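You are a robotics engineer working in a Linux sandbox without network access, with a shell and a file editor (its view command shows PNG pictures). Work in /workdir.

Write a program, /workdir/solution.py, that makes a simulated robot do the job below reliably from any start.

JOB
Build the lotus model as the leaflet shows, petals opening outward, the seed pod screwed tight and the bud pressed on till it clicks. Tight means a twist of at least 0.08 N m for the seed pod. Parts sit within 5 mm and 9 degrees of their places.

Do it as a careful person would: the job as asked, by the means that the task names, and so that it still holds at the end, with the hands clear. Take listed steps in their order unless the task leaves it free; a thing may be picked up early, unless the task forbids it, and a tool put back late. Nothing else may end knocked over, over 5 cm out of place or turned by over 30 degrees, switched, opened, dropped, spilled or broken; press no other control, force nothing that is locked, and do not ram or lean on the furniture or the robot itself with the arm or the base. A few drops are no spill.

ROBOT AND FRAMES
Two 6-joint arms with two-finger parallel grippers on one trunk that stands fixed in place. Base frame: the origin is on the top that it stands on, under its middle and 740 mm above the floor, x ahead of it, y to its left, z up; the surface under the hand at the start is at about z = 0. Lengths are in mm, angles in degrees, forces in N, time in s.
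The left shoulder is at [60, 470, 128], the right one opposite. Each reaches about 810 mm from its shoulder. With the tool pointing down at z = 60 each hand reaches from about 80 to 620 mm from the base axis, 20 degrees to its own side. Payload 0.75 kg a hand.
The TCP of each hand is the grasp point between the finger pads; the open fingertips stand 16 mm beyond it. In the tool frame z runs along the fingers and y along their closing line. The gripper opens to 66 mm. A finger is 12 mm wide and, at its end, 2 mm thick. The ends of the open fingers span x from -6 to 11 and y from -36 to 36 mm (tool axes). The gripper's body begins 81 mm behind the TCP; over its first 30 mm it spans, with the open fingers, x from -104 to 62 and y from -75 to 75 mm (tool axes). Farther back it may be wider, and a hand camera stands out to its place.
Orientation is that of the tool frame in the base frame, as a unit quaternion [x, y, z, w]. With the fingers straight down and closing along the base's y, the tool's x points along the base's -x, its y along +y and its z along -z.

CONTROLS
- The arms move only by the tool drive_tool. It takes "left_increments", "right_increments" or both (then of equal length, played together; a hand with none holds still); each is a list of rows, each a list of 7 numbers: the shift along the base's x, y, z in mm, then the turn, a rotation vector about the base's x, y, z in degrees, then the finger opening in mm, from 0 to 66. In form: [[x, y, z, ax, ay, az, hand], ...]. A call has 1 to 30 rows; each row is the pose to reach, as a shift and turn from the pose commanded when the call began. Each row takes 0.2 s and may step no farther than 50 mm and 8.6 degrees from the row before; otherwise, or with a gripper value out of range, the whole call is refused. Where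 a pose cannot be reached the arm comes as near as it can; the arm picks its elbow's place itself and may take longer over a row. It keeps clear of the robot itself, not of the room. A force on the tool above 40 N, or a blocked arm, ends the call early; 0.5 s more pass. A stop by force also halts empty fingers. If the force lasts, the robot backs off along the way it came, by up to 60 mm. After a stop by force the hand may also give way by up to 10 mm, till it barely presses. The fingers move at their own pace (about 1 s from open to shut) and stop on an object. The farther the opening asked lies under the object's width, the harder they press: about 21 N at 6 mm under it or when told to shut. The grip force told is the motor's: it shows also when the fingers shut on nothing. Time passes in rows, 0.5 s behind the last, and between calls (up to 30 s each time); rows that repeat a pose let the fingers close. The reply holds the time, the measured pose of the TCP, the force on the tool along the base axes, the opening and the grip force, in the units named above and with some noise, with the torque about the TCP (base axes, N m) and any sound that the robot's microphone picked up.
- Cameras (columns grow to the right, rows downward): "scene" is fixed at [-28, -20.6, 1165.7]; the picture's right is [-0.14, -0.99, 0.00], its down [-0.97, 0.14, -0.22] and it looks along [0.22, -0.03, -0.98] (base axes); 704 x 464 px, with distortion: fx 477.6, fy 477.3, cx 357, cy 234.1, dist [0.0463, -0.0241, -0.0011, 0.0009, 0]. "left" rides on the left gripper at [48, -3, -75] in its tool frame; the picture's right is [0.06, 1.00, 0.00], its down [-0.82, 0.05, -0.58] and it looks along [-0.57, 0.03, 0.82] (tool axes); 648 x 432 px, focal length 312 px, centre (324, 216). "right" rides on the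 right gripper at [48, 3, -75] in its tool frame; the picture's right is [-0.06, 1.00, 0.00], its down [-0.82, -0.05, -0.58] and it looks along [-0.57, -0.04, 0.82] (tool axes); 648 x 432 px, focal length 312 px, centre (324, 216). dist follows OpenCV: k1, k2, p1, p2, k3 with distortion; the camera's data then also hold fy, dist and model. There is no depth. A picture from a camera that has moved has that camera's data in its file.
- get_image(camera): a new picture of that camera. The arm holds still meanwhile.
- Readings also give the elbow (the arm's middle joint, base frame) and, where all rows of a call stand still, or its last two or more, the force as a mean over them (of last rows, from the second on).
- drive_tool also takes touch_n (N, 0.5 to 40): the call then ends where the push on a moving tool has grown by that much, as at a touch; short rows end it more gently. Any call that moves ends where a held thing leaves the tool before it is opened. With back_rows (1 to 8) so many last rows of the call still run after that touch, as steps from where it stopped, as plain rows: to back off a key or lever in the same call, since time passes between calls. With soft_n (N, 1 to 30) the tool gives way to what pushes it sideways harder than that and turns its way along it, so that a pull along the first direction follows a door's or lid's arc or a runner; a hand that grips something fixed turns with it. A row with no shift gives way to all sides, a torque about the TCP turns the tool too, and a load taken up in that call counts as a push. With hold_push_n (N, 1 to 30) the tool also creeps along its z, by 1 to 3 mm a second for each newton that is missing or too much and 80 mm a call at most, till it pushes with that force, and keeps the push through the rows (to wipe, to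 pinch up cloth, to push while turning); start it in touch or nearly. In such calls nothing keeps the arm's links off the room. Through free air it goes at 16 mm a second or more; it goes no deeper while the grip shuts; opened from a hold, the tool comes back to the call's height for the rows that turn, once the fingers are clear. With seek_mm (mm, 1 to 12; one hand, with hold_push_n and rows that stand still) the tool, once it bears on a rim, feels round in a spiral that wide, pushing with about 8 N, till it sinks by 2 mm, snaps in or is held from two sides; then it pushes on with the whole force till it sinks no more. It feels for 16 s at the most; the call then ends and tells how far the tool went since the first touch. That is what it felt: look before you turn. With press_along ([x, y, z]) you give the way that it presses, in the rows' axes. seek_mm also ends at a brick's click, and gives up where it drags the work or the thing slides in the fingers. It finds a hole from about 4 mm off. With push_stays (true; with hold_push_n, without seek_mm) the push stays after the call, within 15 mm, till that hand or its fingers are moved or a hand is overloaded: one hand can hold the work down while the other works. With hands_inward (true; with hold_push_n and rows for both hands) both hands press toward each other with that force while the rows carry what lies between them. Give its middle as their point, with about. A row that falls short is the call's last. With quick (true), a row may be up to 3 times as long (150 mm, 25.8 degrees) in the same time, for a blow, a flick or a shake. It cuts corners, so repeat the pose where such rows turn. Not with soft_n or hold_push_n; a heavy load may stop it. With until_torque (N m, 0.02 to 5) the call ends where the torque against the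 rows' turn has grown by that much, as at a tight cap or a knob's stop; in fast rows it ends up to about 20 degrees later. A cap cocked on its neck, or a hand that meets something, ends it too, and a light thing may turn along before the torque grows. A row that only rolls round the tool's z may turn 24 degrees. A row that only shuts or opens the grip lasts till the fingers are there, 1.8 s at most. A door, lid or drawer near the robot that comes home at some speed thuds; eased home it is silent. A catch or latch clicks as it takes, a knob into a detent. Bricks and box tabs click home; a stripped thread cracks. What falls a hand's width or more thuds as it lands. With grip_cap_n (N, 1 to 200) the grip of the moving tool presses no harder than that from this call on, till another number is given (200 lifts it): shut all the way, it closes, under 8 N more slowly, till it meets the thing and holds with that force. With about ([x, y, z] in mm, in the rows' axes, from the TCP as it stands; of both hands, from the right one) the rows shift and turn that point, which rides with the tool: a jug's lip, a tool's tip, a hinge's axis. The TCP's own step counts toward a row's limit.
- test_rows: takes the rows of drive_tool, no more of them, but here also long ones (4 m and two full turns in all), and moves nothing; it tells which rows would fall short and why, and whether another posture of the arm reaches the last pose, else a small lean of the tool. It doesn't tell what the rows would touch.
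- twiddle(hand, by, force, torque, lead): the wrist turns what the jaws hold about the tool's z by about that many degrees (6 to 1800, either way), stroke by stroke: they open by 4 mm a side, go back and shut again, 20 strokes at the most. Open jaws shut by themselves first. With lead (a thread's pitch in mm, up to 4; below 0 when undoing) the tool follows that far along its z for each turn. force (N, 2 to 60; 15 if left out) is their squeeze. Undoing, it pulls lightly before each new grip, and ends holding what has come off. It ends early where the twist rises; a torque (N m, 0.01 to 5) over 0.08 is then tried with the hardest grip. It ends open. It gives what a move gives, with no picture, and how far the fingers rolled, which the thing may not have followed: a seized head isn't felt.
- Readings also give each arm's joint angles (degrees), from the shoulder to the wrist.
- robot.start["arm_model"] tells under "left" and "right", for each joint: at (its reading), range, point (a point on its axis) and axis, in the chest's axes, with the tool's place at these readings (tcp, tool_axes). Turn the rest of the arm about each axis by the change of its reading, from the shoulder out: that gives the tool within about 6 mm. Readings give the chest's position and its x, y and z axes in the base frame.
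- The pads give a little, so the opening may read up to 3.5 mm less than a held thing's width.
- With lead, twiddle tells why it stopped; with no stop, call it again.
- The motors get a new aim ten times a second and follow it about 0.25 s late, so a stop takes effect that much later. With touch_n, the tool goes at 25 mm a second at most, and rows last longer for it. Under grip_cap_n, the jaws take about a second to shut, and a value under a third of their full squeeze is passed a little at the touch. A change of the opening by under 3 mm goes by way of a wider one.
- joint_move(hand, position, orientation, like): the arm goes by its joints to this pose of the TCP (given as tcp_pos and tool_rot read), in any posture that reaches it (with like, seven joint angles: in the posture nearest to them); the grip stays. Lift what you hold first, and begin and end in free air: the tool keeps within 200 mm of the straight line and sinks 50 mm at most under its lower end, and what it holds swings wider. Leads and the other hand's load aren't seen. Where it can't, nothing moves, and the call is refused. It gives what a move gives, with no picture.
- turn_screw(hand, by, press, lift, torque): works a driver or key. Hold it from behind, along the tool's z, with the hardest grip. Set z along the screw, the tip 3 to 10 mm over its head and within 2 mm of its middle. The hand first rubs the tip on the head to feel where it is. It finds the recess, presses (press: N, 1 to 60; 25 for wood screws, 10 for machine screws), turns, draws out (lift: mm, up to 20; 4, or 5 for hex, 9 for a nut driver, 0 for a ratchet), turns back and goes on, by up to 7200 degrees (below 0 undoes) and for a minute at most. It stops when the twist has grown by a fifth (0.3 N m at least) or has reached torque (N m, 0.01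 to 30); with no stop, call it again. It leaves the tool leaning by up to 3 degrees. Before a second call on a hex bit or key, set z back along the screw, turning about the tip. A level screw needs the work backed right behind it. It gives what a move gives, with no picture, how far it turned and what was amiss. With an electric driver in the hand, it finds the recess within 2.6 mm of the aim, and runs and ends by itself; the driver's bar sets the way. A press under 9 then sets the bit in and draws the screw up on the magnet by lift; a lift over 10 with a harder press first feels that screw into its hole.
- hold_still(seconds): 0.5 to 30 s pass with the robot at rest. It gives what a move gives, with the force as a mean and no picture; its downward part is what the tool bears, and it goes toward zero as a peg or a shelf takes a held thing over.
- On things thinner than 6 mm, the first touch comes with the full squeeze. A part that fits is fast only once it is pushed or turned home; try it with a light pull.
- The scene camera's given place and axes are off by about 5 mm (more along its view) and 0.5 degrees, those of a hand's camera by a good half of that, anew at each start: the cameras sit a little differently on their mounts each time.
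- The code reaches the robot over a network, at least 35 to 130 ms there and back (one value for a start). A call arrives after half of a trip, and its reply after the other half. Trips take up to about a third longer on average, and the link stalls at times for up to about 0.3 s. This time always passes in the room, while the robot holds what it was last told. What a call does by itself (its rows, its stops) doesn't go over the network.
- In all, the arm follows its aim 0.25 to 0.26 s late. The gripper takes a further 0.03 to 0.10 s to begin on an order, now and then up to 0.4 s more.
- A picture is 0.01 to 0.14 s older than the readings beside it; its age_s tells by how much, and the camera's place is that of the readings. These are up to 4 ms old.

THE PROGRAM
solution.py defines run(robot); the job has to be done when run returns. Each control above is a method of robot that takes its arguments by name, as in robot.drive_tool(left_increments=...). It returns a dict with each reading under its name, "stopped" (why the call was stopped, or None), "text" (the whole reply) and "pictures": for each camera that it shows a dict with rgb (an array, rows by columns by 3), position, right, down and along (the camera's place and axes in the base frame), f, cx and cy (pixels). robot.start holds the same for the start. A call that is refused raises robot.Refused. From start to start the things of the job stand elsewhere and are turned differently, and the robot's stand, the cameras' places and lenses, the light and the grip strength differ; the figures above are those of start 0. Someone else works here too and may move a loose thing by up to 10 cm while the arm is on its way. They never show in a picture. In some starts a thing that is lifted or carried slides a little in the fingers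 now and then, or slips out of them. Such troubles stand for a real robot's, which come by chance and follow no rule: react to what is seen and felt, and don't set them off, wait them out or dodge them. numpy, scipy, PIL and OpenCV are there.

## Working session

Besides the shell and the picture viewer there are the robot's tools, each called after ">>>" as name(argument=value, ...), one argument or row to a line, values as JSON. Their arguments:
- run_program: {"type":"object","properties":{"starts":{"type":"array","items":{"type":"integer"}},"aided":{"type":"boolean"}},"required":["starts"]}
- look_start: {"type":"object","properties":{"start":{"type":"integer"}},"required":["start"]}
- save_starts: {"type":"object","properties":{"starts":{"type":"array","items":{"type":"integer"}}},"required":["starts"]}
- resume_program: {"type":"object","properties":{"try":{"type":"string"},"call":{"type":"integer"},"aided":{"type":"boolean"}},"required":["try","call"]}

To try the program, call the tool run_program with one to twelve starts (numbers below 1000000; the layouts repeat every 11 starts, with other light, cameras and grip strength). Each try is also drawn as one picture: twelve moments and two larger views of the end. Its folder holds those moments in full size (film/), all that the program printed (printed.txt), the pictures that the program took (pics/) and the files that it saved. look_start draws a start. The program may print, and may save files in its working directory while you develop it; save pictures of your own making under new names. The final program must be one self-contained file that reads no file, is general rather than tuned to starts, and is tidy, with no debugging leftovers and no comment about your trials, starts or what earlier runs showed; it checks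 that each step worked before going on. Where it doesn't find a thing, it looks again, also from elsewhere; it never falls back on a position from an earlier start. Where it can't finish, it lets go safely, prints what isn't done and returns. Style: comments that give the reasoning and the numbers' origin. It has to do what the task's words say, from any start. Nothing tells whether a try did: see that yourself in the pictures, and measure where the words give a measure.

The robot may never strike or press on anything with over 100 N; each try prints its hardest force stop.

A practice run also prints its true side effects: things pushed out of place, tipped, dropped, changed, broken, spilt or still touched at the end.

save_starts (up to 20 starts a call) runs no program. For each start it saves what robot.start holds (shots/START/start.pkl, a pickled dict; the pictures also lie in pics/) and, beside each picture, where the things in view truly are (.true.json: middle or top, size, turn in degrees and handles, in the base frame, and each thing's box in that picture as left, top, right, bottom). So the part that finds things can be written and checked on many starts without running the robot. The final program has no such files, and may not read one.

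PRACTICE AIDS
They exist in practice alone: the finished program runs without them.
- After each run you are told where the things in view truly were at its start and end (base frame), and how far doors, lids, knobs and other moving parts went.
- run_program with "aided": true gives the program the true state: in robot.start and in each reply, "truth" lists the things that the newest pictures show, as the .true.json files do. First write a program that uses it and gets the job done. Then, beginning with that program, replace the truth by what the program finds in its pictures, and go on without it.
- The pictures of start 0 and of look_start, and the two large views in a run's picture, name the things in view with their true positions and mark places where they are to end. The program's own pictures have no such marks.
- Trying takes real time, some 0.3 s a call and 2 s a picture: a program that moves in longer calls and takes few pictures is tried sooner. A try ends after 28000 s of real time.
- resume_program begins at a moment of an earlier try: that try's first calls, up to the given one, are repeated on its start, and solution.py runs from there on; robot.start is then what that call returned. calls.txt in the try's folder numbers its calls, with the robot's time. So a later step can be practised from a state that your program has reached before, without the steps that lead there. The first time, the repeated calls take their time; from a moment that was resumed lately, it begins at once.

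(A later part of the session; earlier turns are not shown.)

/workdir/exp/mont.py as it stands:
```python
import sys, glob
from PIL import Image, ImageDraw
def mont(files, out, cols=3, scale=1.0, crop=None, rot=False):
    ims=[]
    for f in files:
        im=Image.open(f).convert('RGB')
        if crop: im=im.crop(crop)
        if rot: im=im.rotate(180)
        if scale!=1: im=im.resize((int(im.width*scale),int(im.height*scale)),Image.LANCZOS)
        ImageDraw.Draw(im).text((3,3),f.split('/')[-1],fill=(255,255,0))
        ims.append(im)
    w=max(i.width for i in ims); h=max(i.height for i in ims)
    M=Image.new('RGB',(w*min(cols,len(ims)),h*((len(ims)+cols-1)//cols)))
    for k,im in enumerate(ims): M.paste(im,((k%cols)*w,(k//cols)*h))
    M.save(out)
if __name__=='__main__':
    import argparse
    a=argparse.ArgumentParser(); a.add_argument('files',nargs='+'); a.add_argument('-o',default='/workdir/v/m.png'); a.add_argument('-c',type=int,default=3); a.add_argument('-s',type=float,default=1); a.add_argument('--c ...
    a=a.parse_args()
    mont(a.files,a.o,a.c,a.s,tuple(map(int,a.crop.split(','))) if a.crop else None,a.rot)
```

View /workdir/v/a.png

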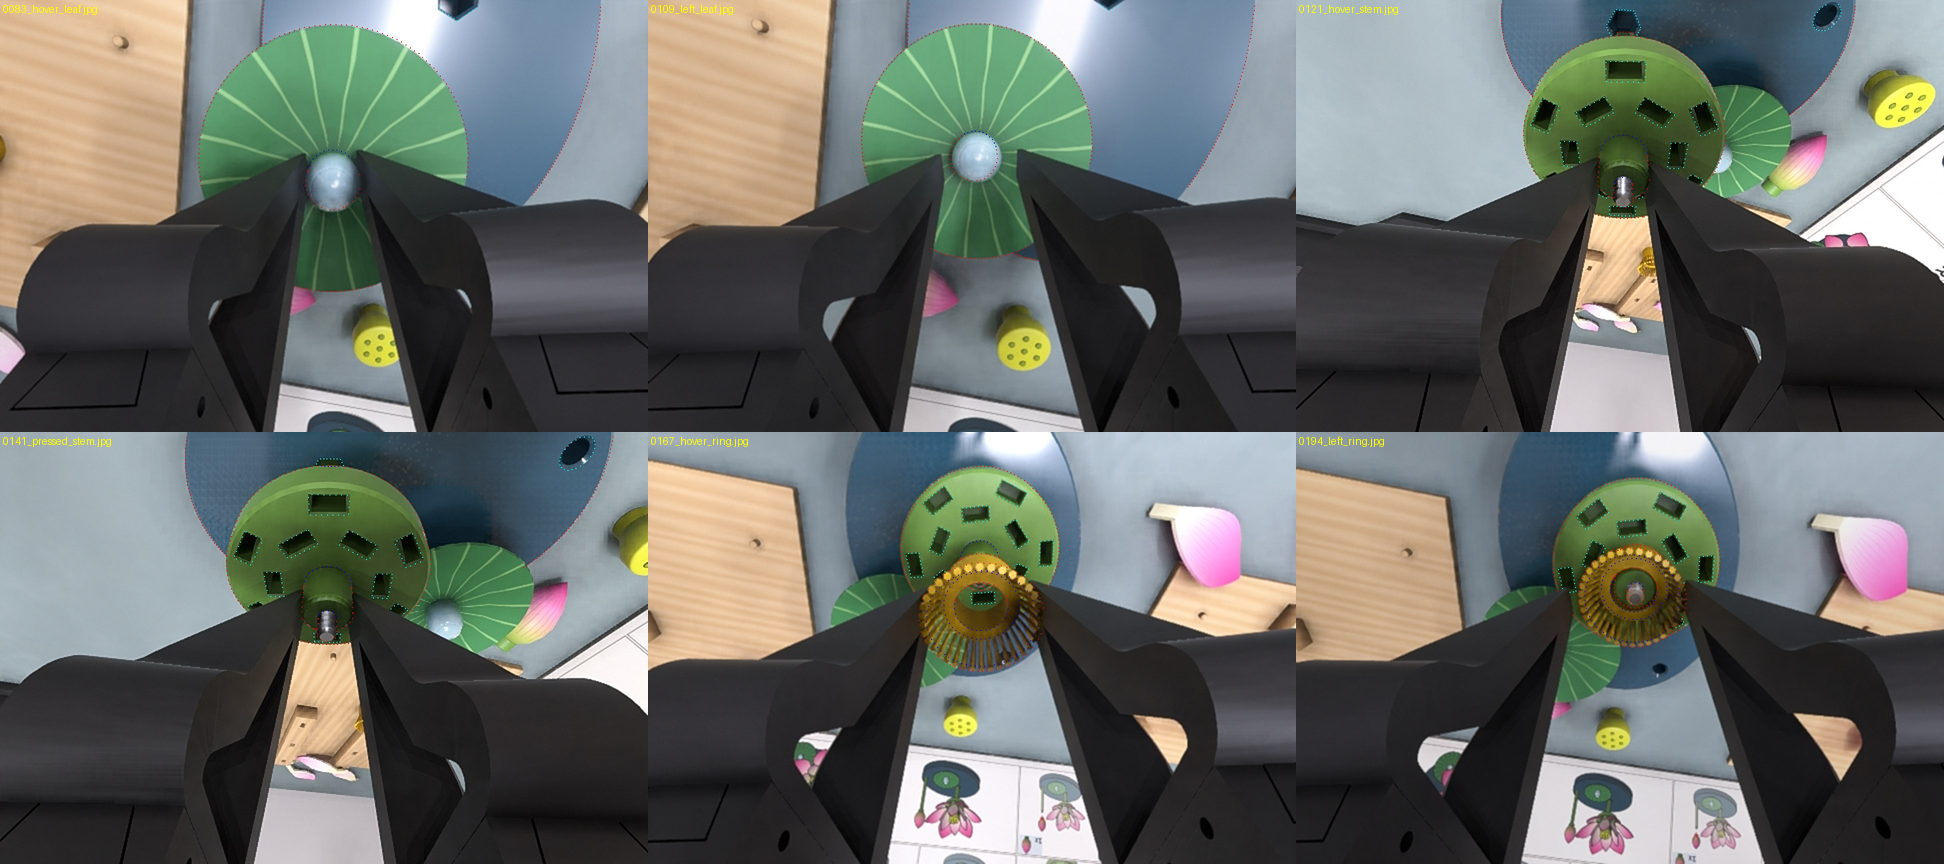

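View /workdir/v/b.png

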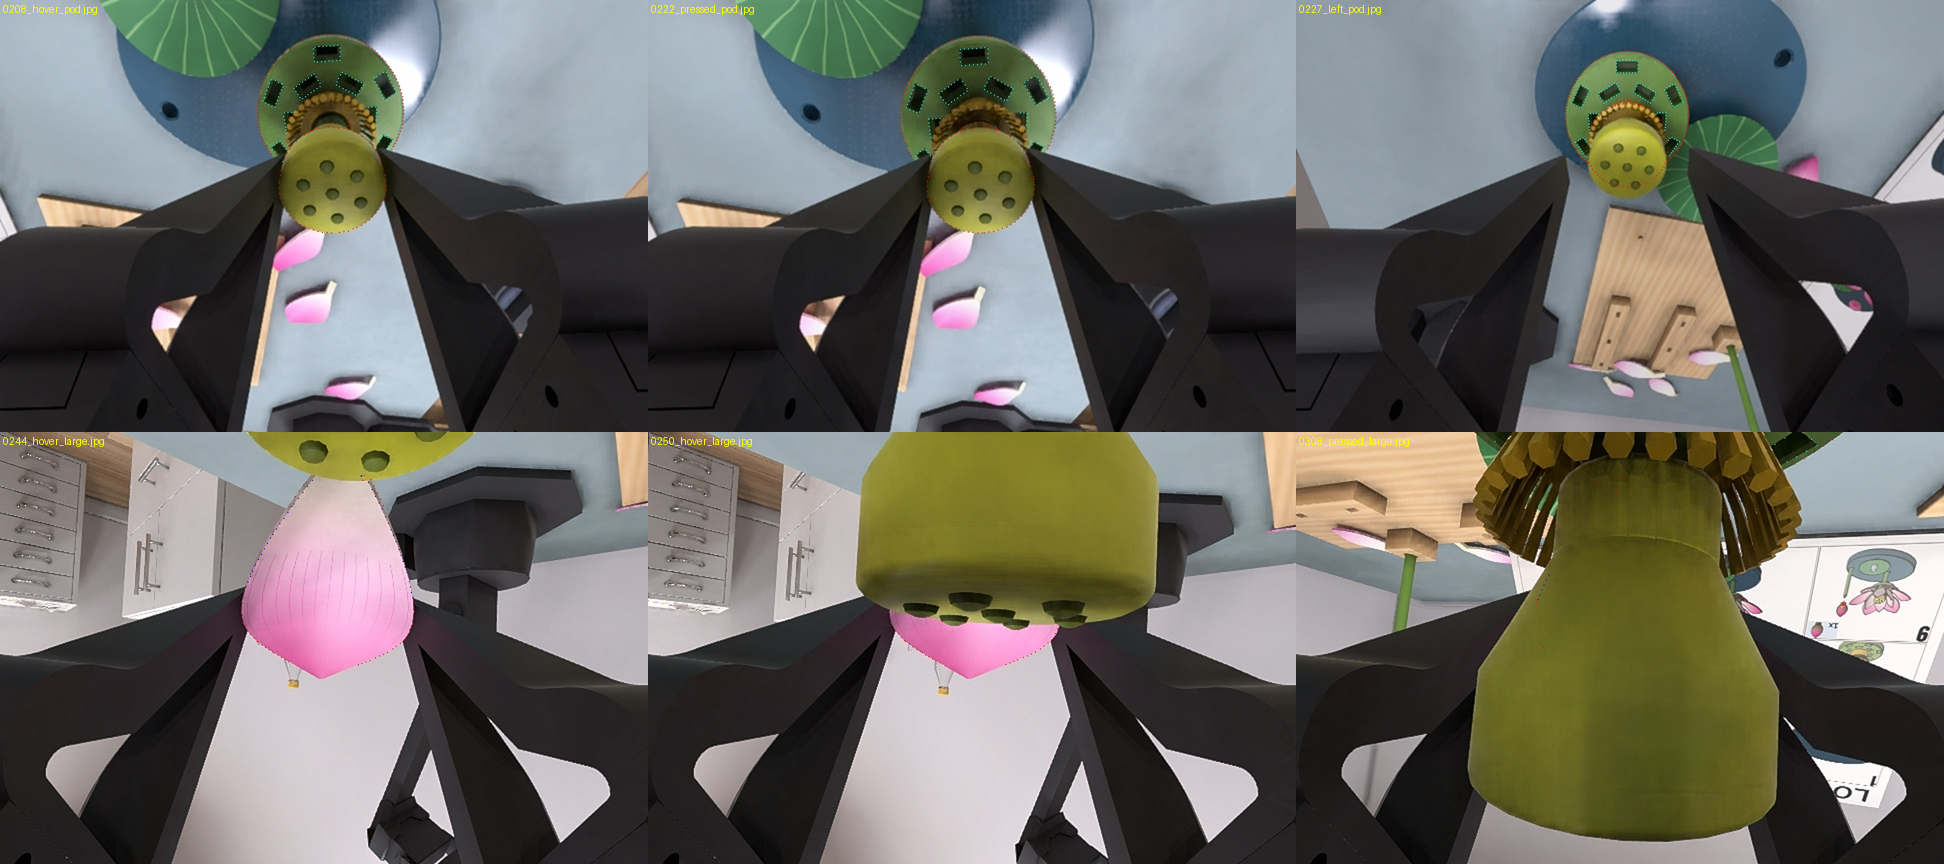

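```bash
cd /workdir; stat -c '%y %n' runs/010_start27/dv/0065* runs/010_start27/dv/0440* runs/010_start27/stock.ck solution.py; grep -v "options\|  spot\|checkpoint" runs/010_start27/printed.txt | cut -c1-150 | sed -n '3,175p' | sed 's/pull \[[^]]*\]//'; cd runs/010_start27/dv;  python3 /workdir/exp/mont.py 0190* 0208* 0212* 0232* 0378* 0440* -o /workdir/v/b.png -c 3 -s 0.5
```

```text
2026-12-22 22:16:15.062460621 +0000 runs/010_start27/dv/0065_pick_leaf.jpg
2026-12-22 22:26:09.522177504 +0000 runs/010_start27/dv/0440_pick_stalk.jpg
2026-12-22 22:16:01.177885417 +0000 runs/010_start27/stock.ck
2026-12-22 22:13:06.165244094 +0000 solution.py
  63   106 stock leaflet [618, 58, 134] 0.32 right tray [358, -221, 15] 0.61 left tray [353, 348, 16] 0.68 base [276, 95, 14] 0.68 leaf [417, -81, 42]
  63   106 ===== leaf left 0.73
  65   141 pick look leaf round 30 moved=[ 1.28 -1.68 -0.41 -0.25  0.34  0.5 ] support=0.77 doubt=[0.3  0.33 0.29 0.14 0.15 1.04]
  74   151 gripped True [-0.34 -0.02  0.81  0.15  0.6  -0.  ] opening=16.5 width=17.3
  76   153 in hand moved=[-0.24 -0.2  -0.21 -0.16  0.03 -0.23] support=0.71 opening=16.5 doubt=[0.12 0.12 0.12 0.38 0.11 0.62]
  78   157   hover 44 held=[-0.42  0.28  0.28  0.13 -0.06 -0.02] sup=0.71 car=[ 0.45 -1.43  0.2  -0.   -0.01 -0.3 ] csup=0.74
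  87   167   settle False 8
  88   167   hover 26 held=[0.01 0.06 0.12 0.18 0.01 0.27] sup=0.68 car=[0.17 0.08 0.06 0.04 0.02 0.04] csup=0.99
  96   175   settle False 8
  96   175     start [ 1.48  1.18 25.55] [-0.6 -0.3  0.4] F [-0.5 -0.5  0. ]  op 16.5
  97   176     z 22 [-1.   -0.09 23.09] [0.1 0.2 0.3] F [-1.7  2.   1. ]  op 16.5
  98   177     z 18 [-0.22 -1.04 20.38] [-0.2  0.1  0.2] F [ 2.5 -1.8  4.7]  op 16.5
  99   178     z 16 [ 0.38 -0.97 16.72] [-0.4 -0.   0. ] F [ 2.  -3.   3.9]  op 16.5
 100   179     z 12 [ 0.62 -0.96 14.02] [-0.3  0.  -0.2] F [-0.2 -1.6  3.9]  op 16.5
 101   180     z 10 [ 0.35 -0.83 10.85] [-0.3  0.1 -0.1] F [ 0.7 -3.4  4.2]  op 16.5
 102   181     z 6 [ 0.31 -0.89  8.03] [-0.3  0.1 -0.1] F [ 0.2 -3.3  4.7]  op 16.5
 103   182     z 4 [ 0.52 -0.75  5.06] [-0.3  0.   0.2] F [ 1.8 -3.2  4.6]  op 16.5
 104   183     z 0 [ 0.67 -1.05  2.16] [-0.1  0.2  0.2] F [-1.1  1.5  6.9]  op 16.5
 105   184     z -2 [ 1.25 -1.01  2.08] [-0.3  0.2  0.5] F [ 2.3 -0.3 12.8]  op 16.5
 106   185     z -6 [ 1.88 -0.87  1.84] [-0.5  0.2  0.6] F [ 1.2 -0.1 16.2]  op 16.5
 107   186     z -8 [ 2.82 -1.18  1.69] [-0.9  0.2  0.9] F [ 2.6  1.6 21.8]  op 16.5
 108   187     z -12 [ 2.8  -1.21  1.57] [-0.9  0.2  0.7] F [-0.7  3.8 23.2]  op 16.5
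 109   188     z -14 [ 3.46 -0.79  1.46] [-1.  -0.   0.7] F [ 0.4  4.7 26.9]  op 16.6
 110   189     z -18 [ 4.08 -0.95  0.19] [-1.3 -0.1  0.8] F [-1.2  5.8 29.5]  op 16.6
 111   189   pressed held=[ 0.8  -2.71 -2.62  3.12  1.93 -0.42] sup=0.66
 111   189     seen [ 0.47 -0.76  1.92] [ 2.2  0.3 -0.4] F [-1.2  5.8 29.5]  op 16.6
 115   193     left sup 0.66 [ 0.56 -1.11  1.96] [-0.7  0.7  0.1] F [-0.7 -0.5 -5.2]  op 24.8
 115   193 ===== stem left 0.0
 118   202 pick look stem round 0 moved=[-0.44  0.1  -0.1   0.15 -0.14  0.14] support=0.89 doubt=[0.54 0.52 0.29 0.28 0.3  0.14]
 127   213 gripped False [ 0.14  0.87  0.17 -0.18 -0.4   0.02] opening=14.8 width=15.8
 129   215 in hand moved=[ 0.28 -0.54  0.04  0.9   0.37  0.27] support=0.85 opening=14.8 doubt=[0.31 0.41 0.1  0.25 0.19 0.13]
 132   222   hover 44 held=[-0.15 -0.18 -0.26 -0.31  0.33 -0.18] sup=0.84 car=[-0.33  0.06 -0.19 -0.02 -0.03 -0.  ] csup=0.94
 141   232   settle False 8
 142   232   hover 26 held=[-0.07 -0.09  0.01  0.02 -0.02 -0.01] sup=0.83 car=[ 0.09  0.04 -0.07 -0.07 -0.05  0.11] csup=0.9
 150   241   settle False 8
 150   241     start [ 0.19  1.09 24.75] [-0.5  0.1 -0.2] F [-3.6  3.7 -1.6]  op 14.8
 151   242     z 22 [-0.14 -0.46 21.79] [-0.1 -0.  -0.2] F [ 2.  -1.1  3.9]  op 14.8
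 152   243     z 18 [-0.23 -0.45 18.45] [-0.  -0.1 -0.2] F [ 1.3 -2.3  2.8]  op 14.8
 153   244     z 16 [-0.39 -0.58 15.62] [ 0.  -0.2 -0.1] F [ 0.8 -0.4  3.7]  op 14.8
 154   245     z 12 [-0.21 -0.54 12.67] [-0.  -0.2 -0.1] F [ 2.  -2.7  3.3]  op 14.8
 155   246     z 10 [-0.26 -0.63 10.66] [ 0.  -0.2 -0.2] F [ 0.3 -1.1  2.8]  op 14.8
 156   246     z 6 [-0.35 -0.53  7.17] [ 0.1 -0.2 -0.1] F [ 1.  -2.4  4. ]  op 14.8
 157   248     z 4 [-0.17 -0.46  3.86] [ 0.1 -0.1 -0.1] F [-0.2 -2.   2.5]  op 14.8
 158   248     z 0 [-0.6   0.06  2.56] [-0.1 -0.3 -0.2] F [ 3.4 -6.  13.6]  op 14.8
 159   249     z -2 [-1.13  0.86  2.37] [-0.3 -0.4 -0.1] F [ 2.9 -5.4 15.4]  op 14.8
 160   250     z -6 [-1.61  2.16  2.33] [-0.7 -0.5 -0.1] F [ 1.4 -3.3 16.3]  op 14.8
 161   252     z -8 [-1.8   3.4   2.23] [-1.  -0.5 -0.1] F [ 0.8 -5.1 19.3]  op 14.8
 162   253     z -12 [-1.99  3.82  2.28] [-1.4 -0.7 -0.1] F [ 1.3 -4.9 21.2]  op 14.8
 163   254     z -14 [-2.05  4.18  2.19] [-1.4 -0.7 -0.1] F [-0.1 -2.  22. ]  op 14.8
 164   254   pressed held=[ 3.63 -2.73 -0.14  1.29  2.02 -1.3 ] sup=0.82
 164   254     seen [-0.5   0.84  2.17] [ 0.9 -0.2  0.6] F [-0.1 -2.  22. ]  op 14.8
 168   258     left sup 0.85 [-0.44  0.1   2.52] [ 0.6 -0.1  0.3] F [ 0.4  1.  -5.2]  op 22.6
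 168   258 ===== ring right 0.8
 171   267 pick look ring round 30 moved=[ 0.6  -1.28  0.9  -0.35  0.26  0.08] support=0.74 doubt=[0.28 0.38 0.34 0.23 0.25 1.79]
 179   276 gripped True [-0.    1.25  0.29 -0.42  0.1   0.31] opening=32.8 width=35.6
 181   278 in hand moved=[-0.05 -1.36 -0.63 -2.48  3.97 -2.04] support=0.53 opening=32.4 doubt=[0.1  0.06 0.17 1.11 0.15 1.62]
 183   282   hover 45.1 held=[-0.02 -0.55 -0.42  0.9   1.26 -0.32] sup=0.54 car=[-0.2   2.84 -1.06 -0.58  0.06 -0.22] csup=0.87
 189   289   settle True 5
 190   289   hover 27.1 held=[ 0.48 -0.09 -0.8   2.76  1.37  2.15] sup=0.52 car=[-0.11 -0.29 -0.05 -0.2   0.06 -0.07] csup=0.89
 198   297   settle False 8
 198   297     start [ 0.72  0.71 25.22] [-0.2 -1.3 -0.7] F [2.3 2.9 1. ]  op 32.4
 199   298     z 23 [ 1.37 -1.12 23.77] [-0.3  0.  -0.4] F [-0.9 -2.3  0.4]  op 32.4
 200   299     z 20 [ 0.96 -0.49 23.43] [ 0.2  0.3 -0.4] F [1.4 2.7 3.5]  op 32.4
 201   300     z 17 [ 1.54 -0.34 20.62] [ 0.3  0.  -0.5] F [1.4 2.4 3.6]  op 32.4
 202   301     z 14 [ 1.72 -0.2  18.85] [ 0.4  0.  -0.6] F [-0.1  1.2  3.6]  op 32.4
 203   302     z 11 [ 1.26 -0.04 17.47] [ 0.3 -0.1 -0.3] F [0.9 1.1 4.9]  op 32.4
 204   303     z 8 [ 1.25  1.72 17.58] [ 0.9 -0.3 -0.4] F [1.7 4.7 9. ]  op 32.4
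 205   304     z 5 [ 1.13  2.53 17.51] [ 1.2 -0.5 -0.5] F [ 2.3  3.2 10. ]  op 32.4
 206   305     z 2 [ 0.77  3.62 17.55] [ 1.6 -0.6 -0.5] F [ 2.5  6.1 12.6]  op 32.4
 207   306     z -1 [ 0.82  4.55 17.52] [ 1.9 -0.7 -0.6] F [ 3.1  5.7 14.5]  op 32.1
 208   306   pressed held=[ 0.25 -0.11 -0.63 -1.81  0.65 -1.66] sup=0.52
 208   306     seen [ 1.59 -0.21 17.59] [ 3.2 -0.9  2.5] F [ 3.1  5.7 14.5]  op 32.1
 212   310     left sup 0.41 [ 0.87 -0.86 13.15] [-4.3 11.1 -5.1] F [ 3.7  9.8 -2. ]  op 40.6
 212   310 NO PLAN pod
 212   310 ===== large left 0.18
 215   318 pick look large across 0.55 1 0 1 8 moved=[ 1.02  0.48 -0.98 -0.28  0.22  0.14] support=0.93 doubt=[0.31 0.34 0.84 0.79 0.75 0.43]
 221   326 gripped True [ 0.04 -0.7  -0.4  -0.03  0.34 -0.33] opening=48.7 width=50.2
 223   328 in hand moved=[-0.39 -0.23 -0.16 -0.31 -0.39 -0.12] support=0.89 opening=48.7 doubt=[0.13 0.16 0.7  0.52 0.67 0.15]
 226   335   hover 34 held=[-0.44  0.15  0.21  0.29  0.04 -0.24] sup=0.89 car=[0. 0. 0. 0. 0. 0.] csup=0.0
 231   341   settle True 4
 232   341   hover 16 held=[-0.17  0.09  0.33  0.01 -0.33  0.12] sup=0.87 car=[0. 0. 0. 0. 0. 0.] csup=0.0
 239   348   settle True 7
 239   348     start [-0.14  0.08 13.81] [-0.4  0.8  0.2] F [ 0.7 -0.8  3.8]  op 48.7
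 240   349     z 12 [-0.24  0.18 13.  ] [-0.3  0.3 -0.2] F [ 4.3 -3.9  4.1]  op 48.7
 241   350     z 8 [ 2.53 -0.09 10.09] [-0.2  0.4 -0.1] F [ 2.3 -3.9  7.9]  op 48.7
 242   351     z 6 [2.67 0.18 9.43] [-0.4  0.3 -0.4] F [ 1.  -2.5  8.5]  op 48.7
 243   352     z 2 [3.76 0.12 7.55] [-0.6  0.5 -0.3] F [ 0.5 -3.8  9.6]  op 48.7
 244   353     z -0 [4.11 0.51 5.14] [-0.8  0.4 -0.2] F [-1.7 -1.6  7.6]  op 48.7
 245   354     z -4 [3.9  0.25 1.37] [-0.7  0.3 -0.3] F [-0.4 -3.   8.1]  op 48.7
 246   355     z -6 [ 3.38 -0.54 -2.28] [-0.6  0.3 -0.3] F [-0.6 -1.8  7.1]  op 48.7
 247   356     z -10 [ 3.28 -0.4  -5.62] [-0.6  0.2 -0.2] F [ 0.6 -2.7  6.8]  op 48.7
 248   357     z -12 [  2.69  -1.19 -10.51] [-0.4  0.2 -0.2] F [ 1.6 -3.   5.1]  op 48.6
 249   358     z -16 [  2.09  -0.64 -13.88] [-0.2  0.2 -0.4] F [-5.   3.5  3. ]  op 48.6
 250   359     z -18 [  1.84  -0.61 -17.03] [-0.3  0.  -0.2] F [ 0.7 -1.9  6. ]  op 48.6
 251   360     z -22 [  1.77  -0.32 -20.63] [-0.1  0.2 -0.3] F [-3.   1.9  3.4]  op 48.6
 252   361     z -24 [  1.11  -1.46 -23.49] [-0.1  0.1 -0.3] F [ 0.4 -3.7  4.7]  op 48.6
 253   362     z -28 [  0.77  -1.53 -25.25] [-0.1  0.1 -0.2] F [ 0.8 -2.   4.5]  op 48.6
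 254   362   pressed held=[0. 0. 0. 0. 0. 0.] sup=0.0
 254   362     seen [  1.06  -2.51 -25.26] [-0.2  0.1 -0.5] F [ 0.8 -2.   4.5]  op 48.6
 258   367     left sup 0.02 [  1.01  -2.72 -24.47] [-1.7  1.2 -0.3] F [-2.5  1.8 -3.6]  op 56.7
 258   367 ===== large left 0.18
 261   375 pick look large across 0.55 1 0 1 8 moved=[ 1.    0.31 -0.91 -0.04  0.01  0.18] support=0.93 doubt=[0.27 0.35 1.02 0.88 0.96 0.32]
 266   381 gripped True [-0.69 -0.   -0.35 -0.05 -0.22 -0.22] opening=49.0 width=50.2
 268   383 in hand moved=[-0.15  0.16 -0.28  0.07  0.07 -0.3 ] support=0.91 opening=49.0 doubt=[0.11 0.15 0.58 0.49 0.53 0.15]
 271   390   hover 34 held=[-3.33  0.32 -1.2   3.52  1.71  0.36] sup=0.47 car=[0. 0. 0. 0. 0. 0.] csup=0.0
 275   395   settle True 3
 276   395   hover 16 held=[-1.85 -0.38  0.6  -3.32  1.26 -0.05] sup=0.76 car=[0. 0. 0. 0. 0. 0.] csup=0.0
 284   403   settle False 8
 284   403     start [-0.95 -1.09 15.32] [ 0.1 -0.2  0.4] F [ 0.2  0.1 -3.5]  op 48.7
 285   404     z 12 [ 0.44  0.09 13.07] [-0.1 -0.   0.1] F [-6.   5.4  1.6]  op 48.7
 286   405     z 8 [ 2.26  0.79 11.77] [-0.6 -0.1  0.2] F [-2.1  2.2  3.9]  op 48.7
 287   406     z 6 [ 2.21  0.24 11.26] [-0.6 -0.2 -0.1] F [ 1.3 -2.2  6.7]  op 48.7
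 288   407     z 2 [3.42 0.82 9.83] [-0.9 -0.2  0.1] F [ 1.2 -2.9  8.4]  op 48.7
 289   408     z -0 [4.27 0.97 8.37] [-1.  -0.2  0.2] F [ 0.9 -3.1  9.2]  op 48.7
 290   409     z -4 [2.77 0.28 2.11] [-0.6 -0.1  0. ] F [ 0.9 -3.6  7.1]  op 48.7
 291   410     z -6 [ 2.78  0.67 -1.87] [-0.5 -0.   0.1] F [ 0.2 -2.   6.5]  op 48.7
 292   411     z -10 [ 3.06  0.39 -4.09] [-0.7 -0.1  0. ] F [ 0.3 -3.4  7.7]  op 48.7
 293   412     z -12 [ 1.97  0.6  -7.54] [-0.4 -0.2 -0. ] F [ 0.5 -3.7  6. ]  op 48.7
 294   413     z -16 [  1.84   0.76 -11.57] [-0.4 -0.2  0.1] F [ 0.5 -2.7  5.6]  op 48.7
 295   414     z -18 [  1.23   0.66 -14.49] [-0.4 -0.3  0.1] F [ 0.2 -1.7  5.5]  op 48.7
 296   415     z -22 [  1.94   0.55 -17.98] [-0.4 -0.1 -0. ] F [-0.1 -1.   5.8]  op 48.7
 297   416     z -24 [  2.01   0.79 -20.9 ] [-0.4 -0.1 -0. ] F [ 0.4 -1.9  6.1]  op 48.7
 298   417     z -28 [  2.27   0.72 -24.31] [-0.4 -0.1 -0. ] F [ 0.2 -2.6  5. ]  op 48.7
 299   417   pressed held=[0. 0. 0. 0. 0. 0.] sup=0.0
 299   417     seen [  2.59   1.03 -25.29] [-0.3 -0.1  0. ] F [ 0.2 -2.6  5. ]  op 48.7
 303   421     left sup 0.04 [  2.53   1.39 -24.91] [0.4 1.7 2. ] F [ 0.2 -0.2 -4.8]  op 57.0
 303   421 ===== large left 0.23
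 306   428 pick look large across 0.55 1 0 1 8 moved=[ 0.3   1.07 -0.94 -0.06  0.   -0.33] support=0.92 doubt=[0.29 0.32 0.87 0.83 0.78 0.21]
 315   439 gripped True [ 0.87 -0.09 -0.5   0.37 -0.6   0.37] opening=49.1 width=50.2
 317   441 in hand moved=[-0.21 -0.03 -0.11  0.06 -0.34 -0.3 ] support=0.9 opening=49.1 doubt=[0.11 0.16 0.76 0.49 0.7  0.16]
 319   446   hover 34 held=[-0.17 -0.51 -0.34  0.02  0.29 -0.09] sup=0.83 car=[0. 0. 0. 0. 0. 0.] csup=0.0
 328   456   settle False 8
 329   456   hover 16 held=[ 0.1  -0.03 -0.12  0.1   0.13  0.01] sup=0.85 car=[0. 0. 0. 0. 0. 0.] csup=0.0
 337   464   settle False 8
 337   464     start [ 0.34 -1.49 14.5 ] [-0.2 -0.1 -0.9] F [ 0.9 -3.3 -1.7]  op 49.1
 338   465     z 12 [-0.92  1.25 12.55] [ 0.2 -0.   0. ] F [ 1.  -1.9  5.8]  op 49.1
 339   466     z 8 [ 0.31  1.26 12.33] [ 0.  -0.3  0.1] F [0.9 0.4 6.1]  op 49.1
 340   467     z 6 [ 1.15  1.04 11.18] [-0.3 -0.5  0.1] F [ 2.2 -2.1  7.2]  op 49.1
 341   468     z 2 [2.17 1.26 9.29] [-0.2 -0.7  0. ] F [ 1.3 -0.1  8.2]  op 49.1
 342   469     z -0 [ 3.69 -0.24  7.4 ] [-0.8 -0.9 -0.1] F [ 4.2 -3.3  8.2]  op 49.1
 343   470     z -4 [1.91 0.21 2.31] [-0.6 -0.6  0.1] F [ 2.4 -3.   7. ]  op 49.1
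 344   471     z -6 [ 2.08  0.32 -2.32] [-0.5 -0.4  0.3] F [ 2.6 -2.7  7.6]  op 48.7
 345   472     z -10 [ 1.16  0.82 -6.85] [-0.4 -0.2  0.4] F [ 0.9 -2.1  5.9]  op 48.7
 346   473     z -12 [  1.01   0.74 -10.75] [-0.3 -0.3  0.1] F [ 1.5 -2.   6. ]  op 48.6
 347   474     z -16 [  1.5    0.54 -12.7 ] [-0.3 -0.3 -0. ] F [ 1.4 -1.9  5.3]  op 48.6
 348   475     z -18 [  0.95   1.05 -15.8 ] [-0.2 -0.3  0.2] F [ 1.5 -2.4  6. ]  op 48.6
 349   476     z -22 [  0.46   1.41 -19.89] [-0.1 -0.2  0.3] F [ 0.9 -1.2  4. ]  op 48.6
 350   477     z -24 [  0.77   1.12 -22.74] [-0.1 -0.2  0.2] F [ 0.2 -1.2  5.5]  op 48.6
 351   478     z -28 [  0.77   1.48 -26.24] [-0.  -0.2  0.1] F [ 1.2 -0.9  4.9]  op 48.6
 352   478   pressed held=[0. 0. 0. 0. 0. 0.] sup=0.0
 352   478     seen [  1.03   1.96 -26.86] [ 0.  -0.2 -0. ] F [ 1.2 -0.9  4.9]  op 48.6
 356   482     left sup 0.10 [  1.11   1.47 -27.14] [ 1.  -1.3 -1.7] F [ 3.7 -7.3 -2.4]  op 56.7
 356   482 ===== small left 1.78
 359   491 pick look small across 0.55 1 25 1 5 moved=[ 0.33 -2.3  -0.61  0.96 -1.7   0.87] support=0.95 doubt=[0.27 0.42 0.96 1.69 1.45 0.44]
 365   498 gripped True [ 0.96 -0.81  0.13  0.06  0.02  0.02] opening=32.3 width=32.95
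 367   500 in hand moved=[ 0.36  1.26  0.84 -2.74 -0.9  -2.54] support=0.93 opening=32.3 doubt=[0.37 0.15 0.94 1.38 1.27 0.62]
 370   507   hover 34 held=[ 0.73 -0.13  0.44 -0.5   0.48 -0.4 ] sup=0.65 car=[0. 0. 0. 0. 0. 0.] csup=0.0
 377   515   settle True 6
 378   515   hover 16 held=[-0.06  0.06 -0.24 -0.58  0.02 -0.21] sup=0.63 car=[ 0.65 -1.01 -0.01  0.05 -0.02 -0.09] csup=0.02
 382   519   settle True 4
 382   519     start [-0.12  0.16 14.03] [-0.4 -0.1  0.6] F [-1.9  1.1 -3.5]  op 32.3
 383   520     z 12 [-0.86  1.05 13.51] [-0.3 -0.4  0.1] F [-6.   7.1 -2.3]  op 32.3
 384   521     z 8 [-0.19  1.44 10.38] [-0.  -0.5 -0. ] F [ 1.9 -0.5  3.5]  op 32.3
 385   522     z 6 [-0.34  1.62  7.48] [ 0.  -0.5 -0.4] F [-0.1 -0.1  3. ]  op 32.3
 386   523     z 2 [-0.8   2.    4.37] [-0.  -0.6 -0.2] F [ 1.7 -2.   3.6]  op 32.3
 387   524     z -0 [-0.64  0.84  1.  ] [-0.  -0.4 -0.1] F [ 1.4 -1.3  4. ]  op 32.3
 388   525     z -4 [1.79 1.51 0.24] [-0.6 -0.1  0.4] F [ 2.4 -2.8  7.5]  op 32.3
 389   526     z -6 [ 3.03  1.55 -0.28] [-0.9  0.1  0.6] F [ 3.3 -4.3 10.1]  op 32.3
 390   527     z -10 [ 3.71  2.06 -0.63] [-1.2 -0.   0.5] F [ 2.4 -3.7 11.9]  op 32.3
 391   528     z -12 [ 6.26  2.01 -1.62] [-1.6  0.1  0.7] F [ 3.3 -6.  13.9]  op 32.3
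 392   528   pressed held=[ 1.9  -0.34 -1.58  3.01  2.56  1.22] sup=0.79
 392   528     seen [ 2.81  0.75 -1.76] [ 1.  -0.4 -2.3] F [ 3.3 -6.  13.9]  op 32.3
 396   532     left sup 0.96 [ 1.85 -0.03 -0.6 ] [ 1.9 -0.6 -0.8] F [-1.3 -0.1 -5.8]  op 39.8
```

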